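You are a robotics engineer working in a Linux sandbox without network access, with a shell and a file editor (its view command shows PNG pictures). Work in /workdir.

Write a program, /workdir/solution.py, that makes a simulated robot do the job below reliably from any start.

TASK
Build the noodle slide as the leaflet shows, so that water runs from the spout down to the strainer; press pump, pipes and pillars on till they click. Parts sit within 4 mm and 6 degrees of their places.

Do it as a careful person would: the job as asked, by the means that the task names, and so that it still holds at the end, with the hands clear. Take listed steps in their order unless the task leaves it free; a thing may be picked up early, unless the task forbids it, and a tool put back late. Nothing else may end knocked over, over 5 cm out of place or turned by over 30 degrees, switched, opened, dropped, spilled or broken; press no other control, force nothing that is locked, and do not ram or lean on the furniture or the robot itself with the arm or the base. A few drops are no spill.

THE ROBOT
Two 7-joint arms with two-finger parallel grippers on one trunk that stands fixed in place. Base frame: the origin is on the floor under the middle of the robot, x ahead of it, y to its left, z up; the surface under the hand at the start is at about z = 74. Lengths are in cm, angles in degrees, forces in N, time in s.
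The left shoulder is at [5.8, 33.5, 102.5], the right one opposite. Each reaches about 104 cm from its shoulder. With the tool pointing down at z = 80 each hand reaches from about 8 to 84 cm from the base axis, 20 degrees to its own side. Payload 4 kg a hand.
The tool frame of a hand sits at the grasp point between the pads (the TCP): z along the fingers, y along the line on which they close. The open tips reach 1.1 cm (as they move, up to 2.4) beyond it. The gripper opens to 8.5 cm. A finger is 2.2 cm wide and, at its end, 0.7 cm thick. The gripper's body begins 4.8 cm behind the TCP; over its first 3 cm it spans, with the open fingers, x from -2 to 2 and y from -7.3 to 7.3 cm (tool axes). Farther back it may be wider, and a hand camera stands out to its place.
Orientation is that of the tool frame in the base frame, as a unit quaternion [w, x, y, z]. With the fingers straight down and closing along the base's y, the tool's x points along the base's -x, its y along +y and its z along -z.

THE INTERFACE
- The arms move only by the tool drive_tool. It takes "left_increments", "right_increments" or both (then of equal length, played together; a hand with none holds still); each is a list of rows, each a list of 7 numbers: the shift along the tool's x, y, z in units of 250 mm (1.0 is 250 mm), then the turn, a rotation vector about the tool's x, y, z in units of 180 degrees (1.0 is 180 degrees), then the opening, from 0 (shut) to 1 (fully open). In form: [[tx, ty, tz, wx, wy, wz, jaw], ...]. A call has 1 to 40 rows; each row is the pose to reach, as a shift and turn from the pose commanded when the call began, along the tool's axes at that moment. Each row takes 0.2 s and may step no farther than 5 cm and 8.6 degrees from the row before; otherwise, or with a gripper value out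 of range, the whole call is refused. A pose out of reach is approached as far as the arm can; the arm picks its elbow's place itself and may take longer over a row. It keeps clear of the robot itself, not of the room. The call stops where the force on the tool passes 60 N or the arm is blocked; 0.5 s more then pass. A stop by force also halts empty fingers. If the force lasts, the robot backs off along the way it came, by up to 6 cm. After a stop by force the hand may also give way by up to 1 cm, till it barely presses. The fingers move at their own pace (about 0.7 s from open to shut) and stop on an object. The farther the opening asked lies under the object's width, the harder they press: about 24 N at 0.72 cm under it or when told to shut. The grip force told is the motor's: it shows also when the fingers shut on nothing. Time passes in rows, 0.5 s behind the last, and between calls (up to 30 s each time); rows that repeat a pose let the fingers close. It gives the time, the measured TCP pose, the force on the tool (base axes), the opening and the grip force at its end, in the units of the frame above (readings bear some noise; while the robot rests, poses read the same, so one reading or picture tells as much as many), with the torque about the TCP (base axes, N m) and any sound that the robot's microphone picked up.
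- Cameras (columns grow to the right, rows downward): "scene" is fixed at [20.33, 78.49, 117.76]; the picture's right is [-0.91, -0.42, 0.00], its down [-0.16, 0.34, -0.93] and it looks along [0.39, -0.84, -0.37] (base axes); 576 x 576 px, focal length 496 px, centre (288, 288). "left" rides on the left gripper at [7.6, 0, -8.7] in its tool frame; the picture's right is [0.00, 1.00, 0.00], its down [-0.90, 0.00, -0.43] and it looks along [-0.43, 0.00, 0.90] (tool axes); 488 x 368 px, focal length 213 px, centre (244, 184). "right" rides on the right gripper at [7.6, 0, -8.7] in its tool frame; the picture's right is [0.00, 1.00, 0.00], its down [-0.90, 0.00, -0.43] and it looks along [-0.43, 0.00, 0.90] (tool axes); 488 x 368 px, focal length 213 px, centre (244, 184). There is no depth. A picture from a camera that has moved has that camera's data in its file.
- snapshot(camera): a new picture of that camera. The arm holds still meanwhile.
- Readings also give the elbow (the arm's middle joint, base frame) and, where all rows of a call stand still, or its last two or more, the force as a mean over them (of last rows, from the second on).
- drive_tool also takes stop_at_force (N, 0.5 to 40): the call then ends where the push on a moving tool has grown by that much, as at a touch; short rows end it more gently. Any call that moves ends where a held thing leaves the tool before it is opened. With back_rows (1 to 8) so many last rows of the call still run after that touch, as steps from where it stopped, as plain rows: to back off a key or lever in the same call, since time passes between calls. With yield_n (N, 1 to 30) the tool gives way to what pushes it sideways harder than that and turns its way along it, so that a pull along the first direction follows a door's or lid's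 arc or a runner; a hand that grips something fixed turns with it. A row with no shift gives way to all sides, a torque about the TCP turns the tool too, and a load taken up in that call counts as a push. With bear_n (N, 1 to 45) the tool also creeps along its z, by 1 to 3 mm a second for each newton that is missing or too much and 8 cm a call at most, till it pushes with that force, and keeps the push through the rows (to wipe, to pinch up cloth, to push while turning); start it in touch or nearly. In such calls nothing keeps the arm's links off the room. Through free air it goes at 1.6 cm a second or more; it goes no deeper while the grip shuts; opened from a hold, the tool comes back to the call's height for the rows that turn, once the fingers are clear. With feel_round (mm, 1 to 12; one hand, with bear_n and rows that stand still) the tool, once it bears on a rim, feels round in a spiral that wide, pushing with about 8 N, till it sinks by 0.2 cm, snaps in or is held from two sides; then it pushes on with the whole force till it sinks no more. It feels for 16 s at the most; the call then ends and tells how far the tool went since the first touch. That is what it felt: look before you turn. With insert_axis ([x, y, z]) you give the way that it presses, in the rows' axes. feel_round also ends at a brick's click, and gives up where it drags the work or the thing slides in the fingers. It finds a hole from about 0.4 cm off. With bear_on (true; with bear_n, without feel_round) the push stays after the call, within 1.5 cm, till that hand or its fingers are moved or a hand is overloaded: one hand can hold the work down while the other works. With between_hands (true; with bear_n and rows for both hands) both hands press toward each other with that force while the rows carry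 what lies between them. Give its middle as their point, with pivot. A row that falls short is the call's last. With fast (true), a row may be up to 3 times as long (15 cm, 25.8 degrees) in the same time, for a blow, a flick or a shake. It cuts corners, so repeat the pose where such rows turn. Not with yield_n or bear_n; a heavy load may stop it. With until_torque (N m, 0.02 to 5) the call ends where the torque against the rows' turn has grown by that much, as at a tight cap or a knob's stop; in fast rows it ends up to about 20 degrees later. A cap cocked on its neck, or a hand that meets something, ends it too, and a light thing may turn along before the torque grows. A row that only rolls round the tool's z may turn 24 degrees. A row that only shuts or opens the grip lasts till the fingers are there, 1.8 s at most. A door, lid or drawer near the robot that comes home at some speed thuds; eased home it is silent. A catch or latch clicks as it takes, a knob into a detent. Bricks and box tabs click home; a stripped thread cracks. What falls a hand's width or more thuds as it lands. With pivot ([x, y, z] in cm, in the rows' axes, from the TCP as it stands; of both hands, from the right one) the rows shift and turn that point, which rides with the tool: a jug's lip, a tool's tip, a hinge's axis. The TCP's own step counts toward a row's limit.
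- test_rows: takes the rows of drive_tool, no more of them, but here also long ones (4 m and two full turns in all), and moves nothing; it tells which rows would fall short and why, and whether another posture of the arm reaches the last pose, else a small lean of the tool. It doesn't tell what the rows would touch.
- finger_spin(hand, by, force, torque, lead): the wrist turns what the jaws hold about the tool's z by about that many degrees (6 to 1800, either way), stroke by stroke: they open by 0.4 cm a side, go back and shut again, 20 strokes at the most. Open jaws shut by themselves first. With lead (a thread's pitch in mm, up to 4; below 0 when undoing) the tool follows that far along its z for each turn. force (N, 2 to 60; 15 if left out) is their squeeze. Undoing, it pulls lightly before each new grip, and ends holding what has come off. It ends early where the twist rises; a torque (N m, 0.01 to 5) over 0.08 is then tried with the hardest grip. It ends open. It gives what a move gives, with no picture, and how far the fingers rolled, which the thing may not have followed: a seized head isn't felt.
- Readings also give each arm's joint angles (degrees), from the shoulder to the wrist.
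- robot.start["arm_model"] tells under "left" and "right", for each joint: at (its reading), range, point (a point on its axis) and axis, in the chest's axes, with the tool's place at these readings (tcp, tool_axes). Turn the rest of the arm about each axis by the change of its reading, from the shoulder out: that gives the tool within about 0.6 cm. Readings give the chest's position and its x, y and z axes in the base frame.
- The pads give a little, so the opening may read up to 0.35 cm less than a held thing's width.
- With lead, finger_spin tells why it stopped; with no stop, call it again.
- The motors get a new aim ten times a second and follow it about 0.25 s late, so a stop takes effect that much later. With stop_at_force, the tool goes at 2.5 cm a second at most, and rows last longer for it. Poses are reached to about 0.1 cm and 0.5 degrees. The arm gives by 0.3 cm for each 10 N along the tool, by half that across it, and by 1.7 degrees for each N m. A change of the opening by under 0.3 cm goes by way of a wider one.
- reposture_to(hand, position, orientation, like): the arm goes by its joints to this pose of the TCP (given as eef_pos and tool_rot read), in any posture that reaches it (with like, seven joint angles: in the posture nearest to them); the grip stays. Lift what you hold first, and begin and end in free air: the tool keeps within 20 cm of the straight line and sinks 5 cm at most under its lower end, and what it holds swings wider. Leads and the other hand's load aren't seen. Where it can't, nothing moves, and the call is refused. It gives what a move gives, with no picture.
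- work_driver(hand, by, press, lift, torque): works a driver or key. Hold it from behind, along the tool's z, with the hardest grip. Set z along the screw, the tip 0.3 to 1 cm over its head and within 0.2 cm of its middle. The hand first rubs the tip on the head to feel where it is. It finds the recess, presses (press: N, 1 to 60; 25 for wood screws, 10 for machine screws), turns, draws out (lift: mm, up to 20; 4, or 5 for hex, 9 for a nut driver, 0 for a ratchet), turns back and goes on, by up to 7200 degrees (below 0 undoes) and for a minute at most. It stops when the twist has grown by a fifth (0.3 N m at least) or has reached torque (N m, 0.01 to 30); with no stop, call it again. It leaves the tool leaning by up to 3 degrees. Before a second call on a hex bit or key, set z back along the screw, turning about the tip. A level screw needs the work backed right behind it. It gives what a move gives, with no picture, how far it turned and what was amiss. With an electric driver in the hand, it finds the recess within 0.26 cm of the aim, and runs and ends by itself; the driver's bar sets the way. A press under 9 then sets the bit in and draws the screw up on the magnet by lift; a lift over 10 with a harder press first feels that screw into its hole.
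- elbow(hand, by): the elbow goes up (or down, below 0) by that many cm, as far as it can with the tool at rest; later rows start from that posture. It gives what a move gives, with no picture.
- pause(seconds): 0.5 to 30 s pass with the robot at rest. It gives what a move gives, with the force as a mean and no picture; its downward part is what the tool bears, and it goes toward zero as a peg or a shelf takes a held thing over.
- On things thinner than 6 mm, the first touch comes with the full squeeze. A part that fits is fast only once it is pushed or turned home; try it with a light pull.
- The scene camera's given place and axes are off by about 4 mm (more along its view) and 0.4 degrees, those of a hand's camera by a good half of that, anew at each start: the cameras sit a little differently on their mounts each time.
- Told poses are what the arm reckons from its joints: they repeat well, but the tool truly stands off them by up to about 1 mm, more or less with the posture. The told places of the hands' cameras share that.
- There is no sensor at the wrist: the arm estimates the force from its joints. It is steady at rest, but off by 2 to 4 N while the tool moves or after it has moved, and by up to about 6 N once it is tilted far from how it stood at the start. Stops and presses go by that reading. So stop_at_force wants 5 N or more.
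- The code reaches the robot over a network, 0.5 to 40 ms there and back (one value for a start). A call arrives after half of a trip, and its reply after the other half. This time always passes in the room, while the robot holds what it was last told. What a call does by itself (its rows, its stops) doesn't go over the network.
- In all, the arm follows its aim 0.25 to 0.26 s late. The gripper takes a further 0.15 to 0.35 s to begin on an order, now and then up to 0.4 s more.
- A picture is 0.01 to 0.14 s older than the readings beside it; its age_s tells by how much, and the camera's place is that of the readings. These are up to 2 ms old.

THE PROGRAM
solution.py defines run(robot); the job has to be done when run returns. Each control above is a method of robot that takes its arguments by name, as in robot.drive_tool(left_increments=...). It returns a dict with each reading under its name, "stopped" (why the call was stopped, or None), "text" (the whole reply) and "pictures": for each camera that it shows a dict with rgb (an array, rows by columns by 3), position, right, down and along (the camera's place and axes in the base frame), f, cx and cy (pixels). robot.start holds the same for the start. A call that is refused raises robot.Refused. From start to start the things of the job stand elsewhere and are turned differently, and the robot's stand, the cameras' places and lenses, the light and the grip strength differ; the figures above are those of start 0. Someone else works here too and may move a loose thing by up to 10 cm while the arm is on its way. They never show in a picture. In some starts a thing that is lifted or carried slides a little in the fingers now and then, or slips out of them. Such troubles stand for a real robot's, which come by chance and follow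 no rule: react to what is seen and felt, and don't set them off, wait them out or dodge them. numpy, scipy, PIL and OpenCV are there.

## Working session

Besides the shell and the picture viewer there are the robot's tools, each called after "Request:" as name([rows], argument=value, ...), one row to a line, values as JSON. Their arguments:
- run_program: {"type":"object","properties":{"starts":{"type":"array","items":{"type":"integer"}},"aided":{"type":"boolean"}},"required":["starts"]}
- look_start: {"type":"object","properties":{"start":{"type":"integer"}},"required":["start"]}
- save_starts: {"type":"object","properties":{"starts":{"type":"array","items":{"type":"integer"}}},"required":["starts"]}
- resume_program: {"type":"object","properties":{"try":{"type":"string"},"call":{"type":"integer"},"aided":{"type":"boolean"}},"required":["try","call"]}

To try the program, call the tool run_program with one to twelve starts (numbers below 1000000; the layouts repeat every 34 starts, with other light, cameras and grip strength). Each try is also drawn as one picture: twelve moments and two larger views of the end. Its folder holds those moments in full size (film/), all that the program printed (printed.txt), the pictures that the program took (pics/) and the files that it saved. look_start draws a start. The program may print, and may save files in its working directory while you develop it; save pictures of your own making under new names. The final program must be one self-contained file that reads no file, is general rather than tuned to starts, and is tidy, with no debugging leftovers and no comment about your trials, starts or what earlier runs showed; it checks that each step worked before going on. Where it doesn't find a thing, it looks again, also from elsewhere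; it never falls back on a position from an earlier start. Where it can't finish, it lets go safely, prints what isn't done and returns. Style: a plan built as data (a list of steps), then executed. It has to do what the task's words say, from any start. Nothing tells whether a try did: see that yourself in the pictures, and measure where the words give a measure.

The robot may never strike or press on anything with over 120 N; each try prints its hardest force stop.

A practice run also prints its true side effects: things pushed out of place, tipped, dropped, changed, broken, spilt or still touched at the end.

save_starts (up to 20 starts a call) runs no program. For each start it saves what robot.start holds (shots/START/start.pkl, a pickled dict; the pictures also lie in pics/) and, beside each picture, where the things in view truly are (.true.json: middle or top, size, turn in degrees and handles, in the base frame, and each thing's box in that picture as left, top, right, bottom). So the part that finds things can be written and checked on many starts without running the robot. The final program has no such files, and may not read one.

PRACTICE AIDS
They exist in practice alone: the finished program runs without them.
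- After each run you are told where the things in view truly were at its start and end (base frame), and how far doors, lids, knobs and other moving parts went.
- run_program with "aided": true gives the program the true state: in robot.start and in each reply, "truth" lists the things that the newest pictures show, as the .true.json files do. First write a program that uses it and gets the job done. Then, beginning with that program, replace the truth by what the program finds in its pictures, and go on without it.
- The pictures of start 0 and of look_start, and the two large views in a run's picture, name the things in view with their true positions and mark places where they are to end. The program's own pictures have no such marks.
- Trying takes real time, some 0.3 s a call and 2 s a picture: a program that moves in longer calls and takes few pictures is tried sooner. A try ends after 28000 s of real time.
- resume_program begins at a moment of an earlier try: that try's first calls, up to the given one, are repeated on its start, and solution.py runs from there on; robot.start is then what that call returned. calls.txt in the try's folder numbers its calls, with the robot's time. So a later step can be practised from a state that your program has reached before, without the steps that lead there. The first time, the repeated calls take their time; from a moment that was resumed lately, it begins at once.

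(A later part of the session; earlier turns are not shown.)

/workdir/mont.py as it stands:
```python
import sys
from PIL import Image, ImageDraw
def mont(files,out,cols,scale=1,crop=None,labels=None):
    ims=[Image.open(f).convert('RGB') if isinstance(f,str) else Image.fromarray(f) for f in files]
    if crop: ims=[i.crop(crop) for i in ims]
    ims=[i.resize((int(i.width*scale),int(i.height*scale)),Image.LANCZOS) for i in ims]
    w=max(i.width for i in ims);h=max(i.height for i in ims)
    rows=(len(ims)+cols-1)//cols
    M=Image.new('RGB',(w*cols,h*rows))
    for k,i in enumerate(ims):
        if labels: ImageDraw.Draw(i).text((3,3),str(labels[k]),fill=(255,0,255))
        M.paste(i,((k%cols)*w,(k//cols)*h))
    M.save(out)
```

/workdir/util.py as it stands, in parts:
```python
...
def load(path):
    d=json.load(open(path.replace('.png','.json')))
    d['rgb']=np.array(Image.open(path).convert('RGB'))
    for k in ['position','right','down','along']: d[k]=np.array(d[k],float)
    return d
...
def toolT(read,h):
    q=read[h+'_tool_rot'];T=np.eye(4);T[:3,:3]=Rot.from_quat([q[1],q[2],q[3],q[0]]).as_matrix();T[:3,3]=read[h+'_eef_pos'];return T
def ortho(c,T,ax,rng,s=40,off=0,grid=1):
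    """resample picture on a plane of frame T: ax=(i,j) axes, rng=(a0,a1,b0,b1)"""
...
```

View /workdir/v/a.png

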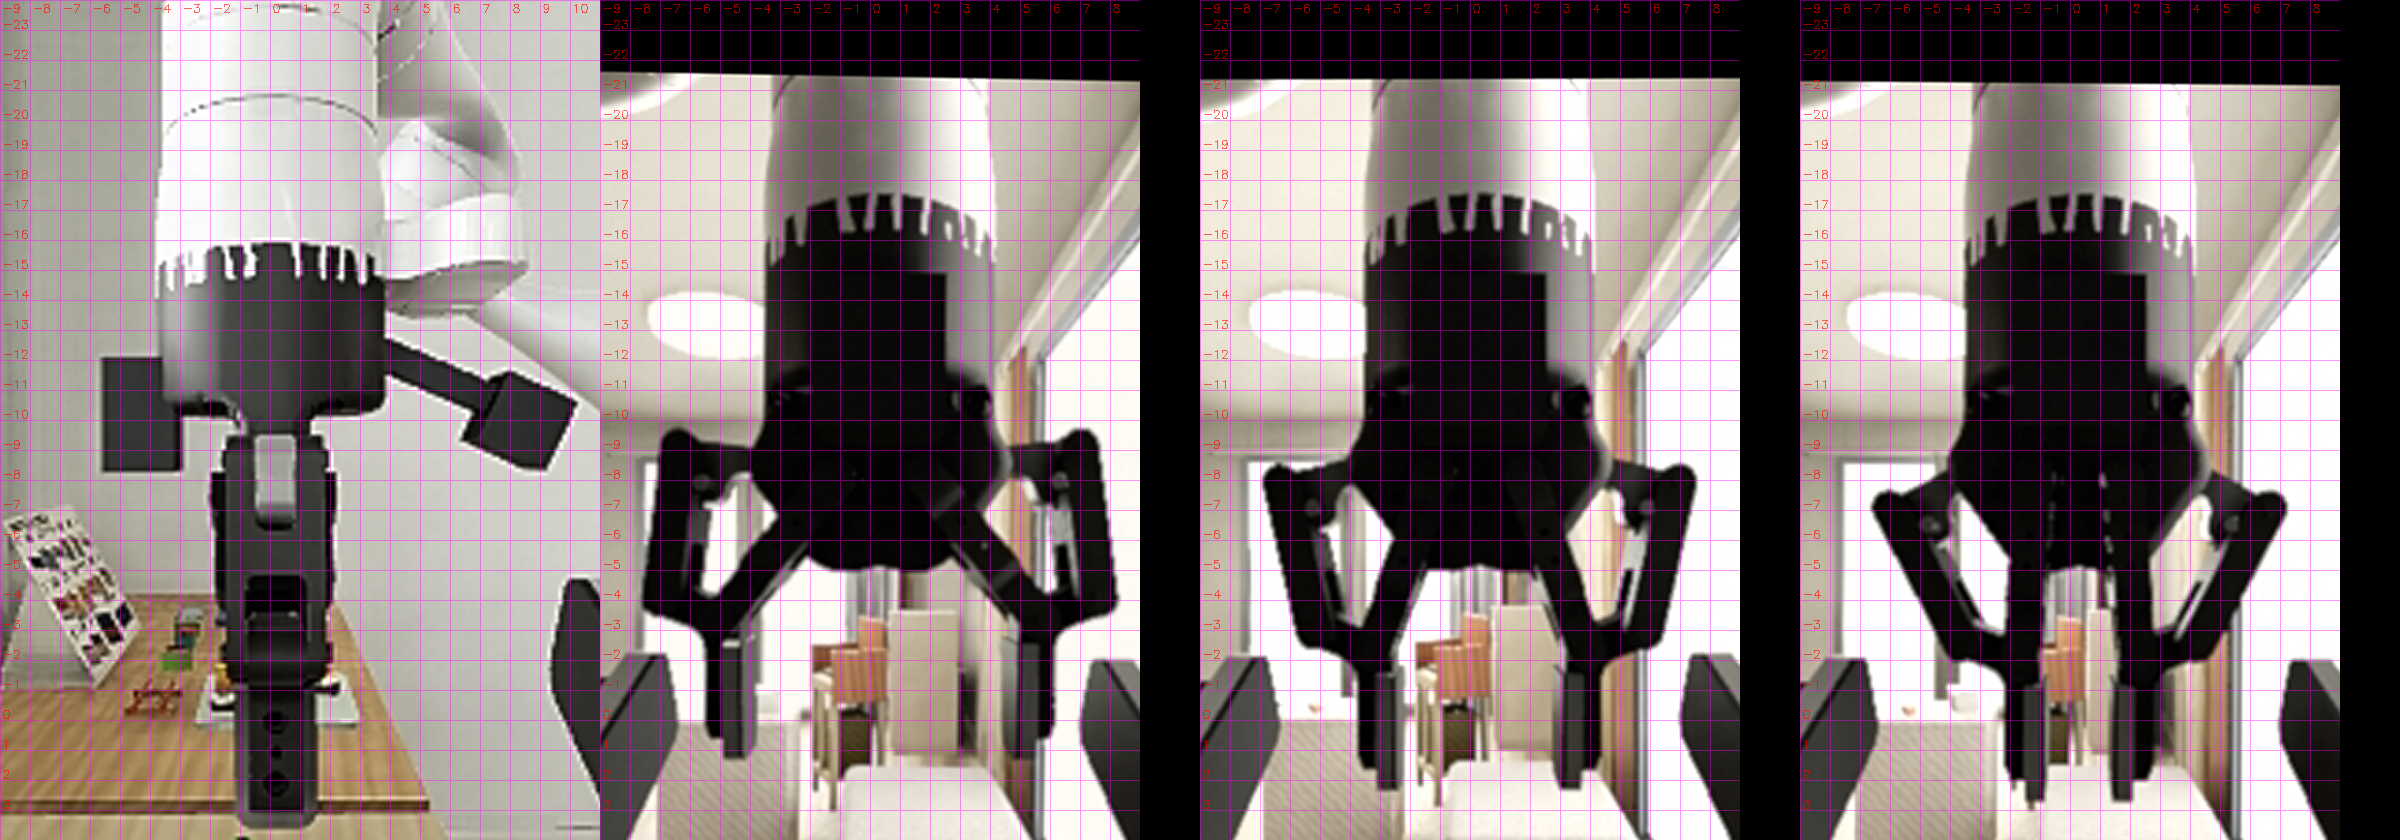

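```bash
cd /workdir; cat > dev/base.py <<'E'
import numpy as np, cv2, json, pickle
from scipy.spatial.transform import Rotation as Rot

def rot(axis, deg): return Rot.from_euler(axis, deg, degrees=True).as_matrix()
def rz(a): return rot('z', a)
def ry(a): return rot('y', a)
def rx(a): return rot('x', a)
def quat2R(q): return Rot.from_quat([q[1], q[2], q[3], q[0]]).as_matrix()
DOWN = np.diag([-1., 1., -1.])
CAM = np.array([7.6, 0, -8.7])
def down(yaw=0, pitch=0): return rz(yaw) @ ry(-pitch) @ DOWN
SH = {'left': np.array([5.8, 33.5, 102.5]), 'right': np.array([5.8, -33.5, 102.5])}
def posture(h, p, R):
    d = p - 30.95 * R[:, 2] - SH[h]; L = np.linalg.norm(d); d = d / L
    a = (42.08**2 - 31.43**2 + L * L) / (2 * L); hh = np.sqrt(max(42.08**2 - a * a, 0))
    up = np.array([0, 0, 1.]) - d[2] * d; up /= np.linalg.norm(up)
    f = (L - a) * d - hh * up; f = R.T @ f / np.linalg.norm(f)
    return L, np.degrees(np.arccos(f[2])), -np.degrees(np.arctan2(f[1], f[0]))

class Bot:
    def __init__(s, robot):
        s.r = robot; s.last = dict(robot.start)
        s.jaw = {h: min(1., s.last[h + '_grip_width'] / 8.5) for h in ('left', 'right')}
    def take(s, rep):
        s.last.update(rep); return rep
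    def pose(s, h):
        return np.array(s.last[h + '_eef_pos'], float), quat2R(s.last[h + '_tool_rot'])
    def rows(s, h, q, S, step, turn):
        p, R = s.pose(h); q = np.array(q, float)
        j7 = s.last[h + '_joint angles'][6] * (1 if h == 'left' else -1)
        M = S @ R.T; d0 = np.degrees(np.arctan2(M[1, 0] - M[0, 1], M[0, 0] + M[1, 1])); best = None
        for d in (d0, d0 - 360 * np.sign(d0)):
            w = Rot.from_matrix(R.T @ rz(-d) @ S).as_rotvec()
            n = max(1, int(np.ceil(max(np.linalg.norm(q - p) / step, np.hypot(d, np.degrees(np.linalg.norm(w))) / turn))))
            out = [(p + (q - p) * k / n, rz(d * k / n) @ R @ Rot.from_rotvec(w * k / n).as_matrix()) for k in range(1, n + 1)]
            roll = np.unwrap([j7] + [posture(h, *o)[2] for o in out], period=360)
            c = max(abs(roll[-1]), 150) + abs(d) * .01
            if best is None or c < best[0]: best = c, out
        return best[1]
    def go(s, h, p, R=None, jaw=None, step=4.5, turn=7.5, hold=0, **kw):
        if R is None: R = s.pose(h)[1]
        if jaw is not None: s.jaw[h] = jaw
        poses = s.rows(h, p, R, step, turn); poses += [poses[-1]] * hold
        while poses:
            p0, R0 = s.pose(h)
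            rows = [[*(R0.T @ (q - p0) / 25), *(Rot.from_matrix(R0.T @ S).as_rotvec() / np.pi), s.jaw[h]] for q, S in poses[:22]]
            poses = poses[22:]
            rep = s.take(s.r.drive_tool(**{h + '_increments': [[float(x) for x in r] for r in rows]}, **kw))
            if rep['stopped']:
                if not kw: print('stopped:', rep['stopped'])
                return rep
        p1, R1 = s.pose(h)
        if not kw and np.linalg.norm(p1 - p) > 1: print('SHORT', h, p, p1, s.last[h + '_joint angles'])
        return rep
    def rel(s, h, rows, **kw):
        s.jaw[h] = rows[-1][6]
        return s.take(s.r.drive_tool(**{h + '_increments': [[float(x) for x in r] for r in rows]}, **kw))
    def snap(s, cam):
        rep = s.take(s.r.snapshot(camera=cam)); return rep['pictures'][cam]
LOG=[]
def shot(b,cam,tag):
    c=b.snap(cam)
    for k in ['position','right','down','along']: c[k]=np.array(c[k])
    LOG.append(dict(tag=tag,cam=cam,pic=c,read={k:v for k,v in b.last.items() if k not in('pictures','text')}))
def camlook(along, rightv):
    along=np.array(along,float);along/=np.linalg.norm(along); r=np.array(rightv,float); d=np.cross(along,r)
    C=np.stack([r,d,along],1)
    Ct=np.array([[0,1,0],[-0.903,0,-0.43],[-0.43,0,0.903]]).T
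    return Rot.from_matrix(C@Ct.T).as_matrix()
E
cat > dev/e3.py <<'E'
def run(robot):
    b = Bot(robot)
    RL=camlook([0,1,0],[1,0,0])
    S=np.array([50,12,112.])
    def lookfrom(pt,d):
        b.go('right',np.array(pt)-[0,d,0]-RL@CAM,RL)
    b.go('right',[50,-25,112],down(-90))
    b.go('right',[50,-25,112],RL)
    for name,xy,zg,yaw,zc in (('chute',(43.9,25),77.6,-95,76.4),('spout',(33.2,9.3),76.3,100,75.6)):
        p=np.array([*xy,zg])
        lookfrom(S+[0,0,-2],26)
        b.go('left',[p[0],p[1],100],down(yaw),jaw=0.8)
        b.go('left',p+[0,0,14],down(yaw));shot(b,'left',name+' pre')
        b.go('left',p+[0,0,5],down(yaw));shot(b,'left',name+' pre')
        b.go('left',p,down(yaw));shot(b,'left',name+' at')
        rep=b.go('left',p,down(yaw),jaw=0,hold=6); print(name,rep['left_grip_width'],rep['left_grip_force'])
        b.go('left',[p[0],p[1],100],down(yaw))
        b.go('left',S,down(-90)); shot(b,'left',name+' held')
        lookfrom(S+[0,0,zc-zg],22); shot(b,'right',name+' end')
        b.go('left',S,down(-180)); 
        lookfrom(S+[0,0,zc-zg],16); shot(b,'right',name+' side')
        lookfrom(S+[0,0,0],24)
        Rt=rx(-70)@down(-180); 
        b.go('left',S,Rt); foot=S+Rt[:,2]*(zg-74)
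        lookfrom(foot,14); shot(b,'right',name+' under')
        lookfrom(S,26)
        b.go('left',S,down(-180))
        b.go('left',S,down(-270)); lookfrom(S+[0,0,zc-zg],22); shot(b,'right',name+' end2')
        lookfrom(S,26)
        b.go('left',[p[0],p[1],100],down(yaw))
        b.go('left',p+[0,0,1],down(yaw));b.go('left',p+[0,0,.05],down(yaw))
        b.go('left',p+[0,0,.05],down(yaw),jaw=0.8,hold=5)
        b.go('left',[p[0],p[1],100],down(yaw))
    pickle.dump(LOG,open('log.pkl','wb'))
E
cat dev/base.py dev/e3.py > solution.py; python3 -c "
exec(open('dev/base.py').read())
for f in ['runs/005_start0/log.pkl','runs/004_start0/log.pkl']:
  for l in pickle.load(open(f,'rb'))[::4]:
    r=l['read']
    for h in ('left','right'):
        print(h,np.round(posture(h,np.array(r[h+'_eef_pos']),quat2R(r[h+'_tool_rot']))),r[h+'_joint angles'][5:],end=' | ')
    print()
"
```

```text
left [  48.   67. -113.] [117.5, 175.4] | right [  45.  114. -164.] [70.1, 162.7] | 
left [  44.   52. -109.] [117.5, 175.3] | right [  45.  112. -162.] [66.9, 165.1] | 
left [  41.   47. -142.] [49.1, -157.5] | right [  45.  113. -164.] [69.8, 163.1] | 
left [  64.   95. -116.] [94.8, -120.2] | right [  45.  112. -162.] [66.8, 165.0] | 
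left [ 64.  94. -26.] [95.4, -36.5] | right [  45.  108. -155.] [64.1, 163.2] | 
left [  64.   95. -116.] [94.3, -120.2] | right [  46.  108. -155.] [64.3, 162.2] | 
left [  64.   95. -116.] [94.3, -119.8] | right [  46.  109. -155.] [64.5, 162.5] | 
left [62. 67. 46.] [77.8, 23.4] | right [ 60.  91. -86.] [91.2, 79.0] | 
left [  55.   85. -178.] [87.9, 163.1] | right [  73.  112. -152.] [109.7, 146.5] | 
left [  55.   85. -178.] [87.9, 163.1] | right [  60.   56. -142.] [80.0, 102.8] | 
left [ 45. 114. 163.] [57.2, 154.9] | right [  58.   77. -152.] [96.7, 112.8] | 
left [ 45. 114. 163.] [57.2, 154.9] | right [ 58.  77. 133.] [117.1, 175.3] | 
left [ 48. 115. 172.] [60.4, 161.3] | right [  37.   22. -152.] [65.0, 82.1] | 
left [ 48. 115. 172.] [59.8, 160.6] | right [ 68.  73. 173.] [100.4, 161.0] | 
left [ 49. 113. 170.] [53.3, 166.2] | right [51. 62. 96.] [117.4, 175.5] | 
left [ 51. 113. 172.] [56.0, 166.8] | right [ 58.  77. 134.] [117.4, 175.2] | 
left [ 48. 115. 172.] [59.5, 161.0] | right [  59.   77. -152.] [97.9, 111.8] | 
left [ 48. 115. 172.] [59.4, 161.1] | right [  42.   30. -171.] [72.7, 107.5] | 
left [ 48. 115. 172.] [58.9, 160.1] | right [ 72.  83. 174.] [99.5, 171.3] | 
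left [ 49. 113. 170.] [52.3, 165.2] | right [51. 62. 97.] [117.5, 175.3] | 
left [ 50. 113. 170.] [52.9, 166.3] | right [ 58.  77. 133.] [117.5, 175.4] | 
```

Request:
run_program(starts=[0], aided=true)

```text
start 0: the program ran to its end; ended at 98 s after 70 calls; force stops 0; side effects: none; picture: runs/006_start0/film.png
truly, at the start (base frame, cm): green chute middle [43.9, 25.0, 76.4], turned -95.0 degrees; green chute middle [51.9, 25.4, 76.4], turned 83.0 degrees; green chute middle [64.8, 28.3, 76.4], turned -90.0 degrees; green chute middle [77.9, 29.8, 76.4], turned 175.0 degrees; blue filter sleeve middle [45.6, -48.0, 75.4], turned 57.0 degrees; water spout middle [32.8, 11.6, 75.6], turned 100.0 degrees; noodle strainer middle [47.4, -27.0, 76.0], turned 156.0 degrees; red relish pot middle [76.4, -41.1, 76.0], turned 156.0 degrees; red relish pot middle [41.2, -40.0, 76.0], turned -26.0 degrees; red pillar middle [71.2, 16.9, 82.4], turned -177.0 degrees; yellow pillar middle [66.8, -32.4, 80.4], turned 148.0 degrees; blue pillar middle [74.8, -19.2, 78.4], turned 27.0 degrees; white pillar middle [73.0, -29.0, 76.4], turned 11.0 degrees; little white pump middle [37.9, -16.7, 76.4], turned 70.0 degrees; long green pipe middle [51.9, -35.3, 79.9], turned -97.0 degrees; short brown pipe middle [76.2, -6.8, 78.3], turned -81.0 degrees
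truly, at the end (base frame, cm): green chute middle [43.9, 25.0, 76.4], turned -95.0 degrees; green chute middle [51.9, 25.4, 76.4], turned 83.0 degrees; green chute middle [64.8, 28.3, 76.4], turned -90.0 degrees; green chute middle [77.9, 29.8, 76.4], turned 175.0 degrees; blue filter sleeve middle [45.6, -48.0, 75.4], turned 57.0 degrees; water spout middle [32.9, 11.7, 75.6], turned 100.0 degrees; noodle strainer middle [47.4, -27.0, 76.0], turned 156.0 degrees; red relish pot middle [76.4, -41.1, 76.0], turned 156.0 degrees; red relish pot middle [41.2, -40.0, 76.0], turned -26.0 degrees; red pillar middle [71.2, 16.9, 82.4], turned -177.0 degrees; yellow pillar middle [66.8, -32.4, 80.4], turned 148.0 degrees; blue pillar middle [74.8, -19.2, 78.4], turned 27.0 degrees; white pillar middle [73.0, -29.0, 76.4], turned 11.0 degrees; little white pump middle [37.9, -16.7, 76.4], turned 70.0 degrees; long green pipe middle [51.9, -35.3, 79.9], turned -97.0 degrees; short brown pipe middle [76.2, -6.8, 78.3], turned -81.0 degrees
chute 4.39 24.6
spout 3.19 24.2
```

```bash
cd /workdir; python3 -c "
from mont import *
from util import *
import pickle
L=pickle.load(open('runs/006_start0/log.pkl','rb'))
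mont([l['pic']['rgb'] for l in L],'v/a.png',4,labels=[str(i)+l['tag'] for i,l in enumerate(L)])
ims=[ortho(L[5]['pic'],toolT(L[5]['read'],'left'),(0,2),(-10,10,-2.5,4.5),60),ortho(L[6]['pic'],toolT(L[6]['read'],'left'),(0,1),(-10,10,-3.5,3.5),60,3.6),
ortho(L[13]['pic'],toolT(L[13]['read'],'left'),(0,2),(-10,10,-2.5,4.5),60)]
mont(ims,'v/b.png',1)
"
```

```text
(no output)
```

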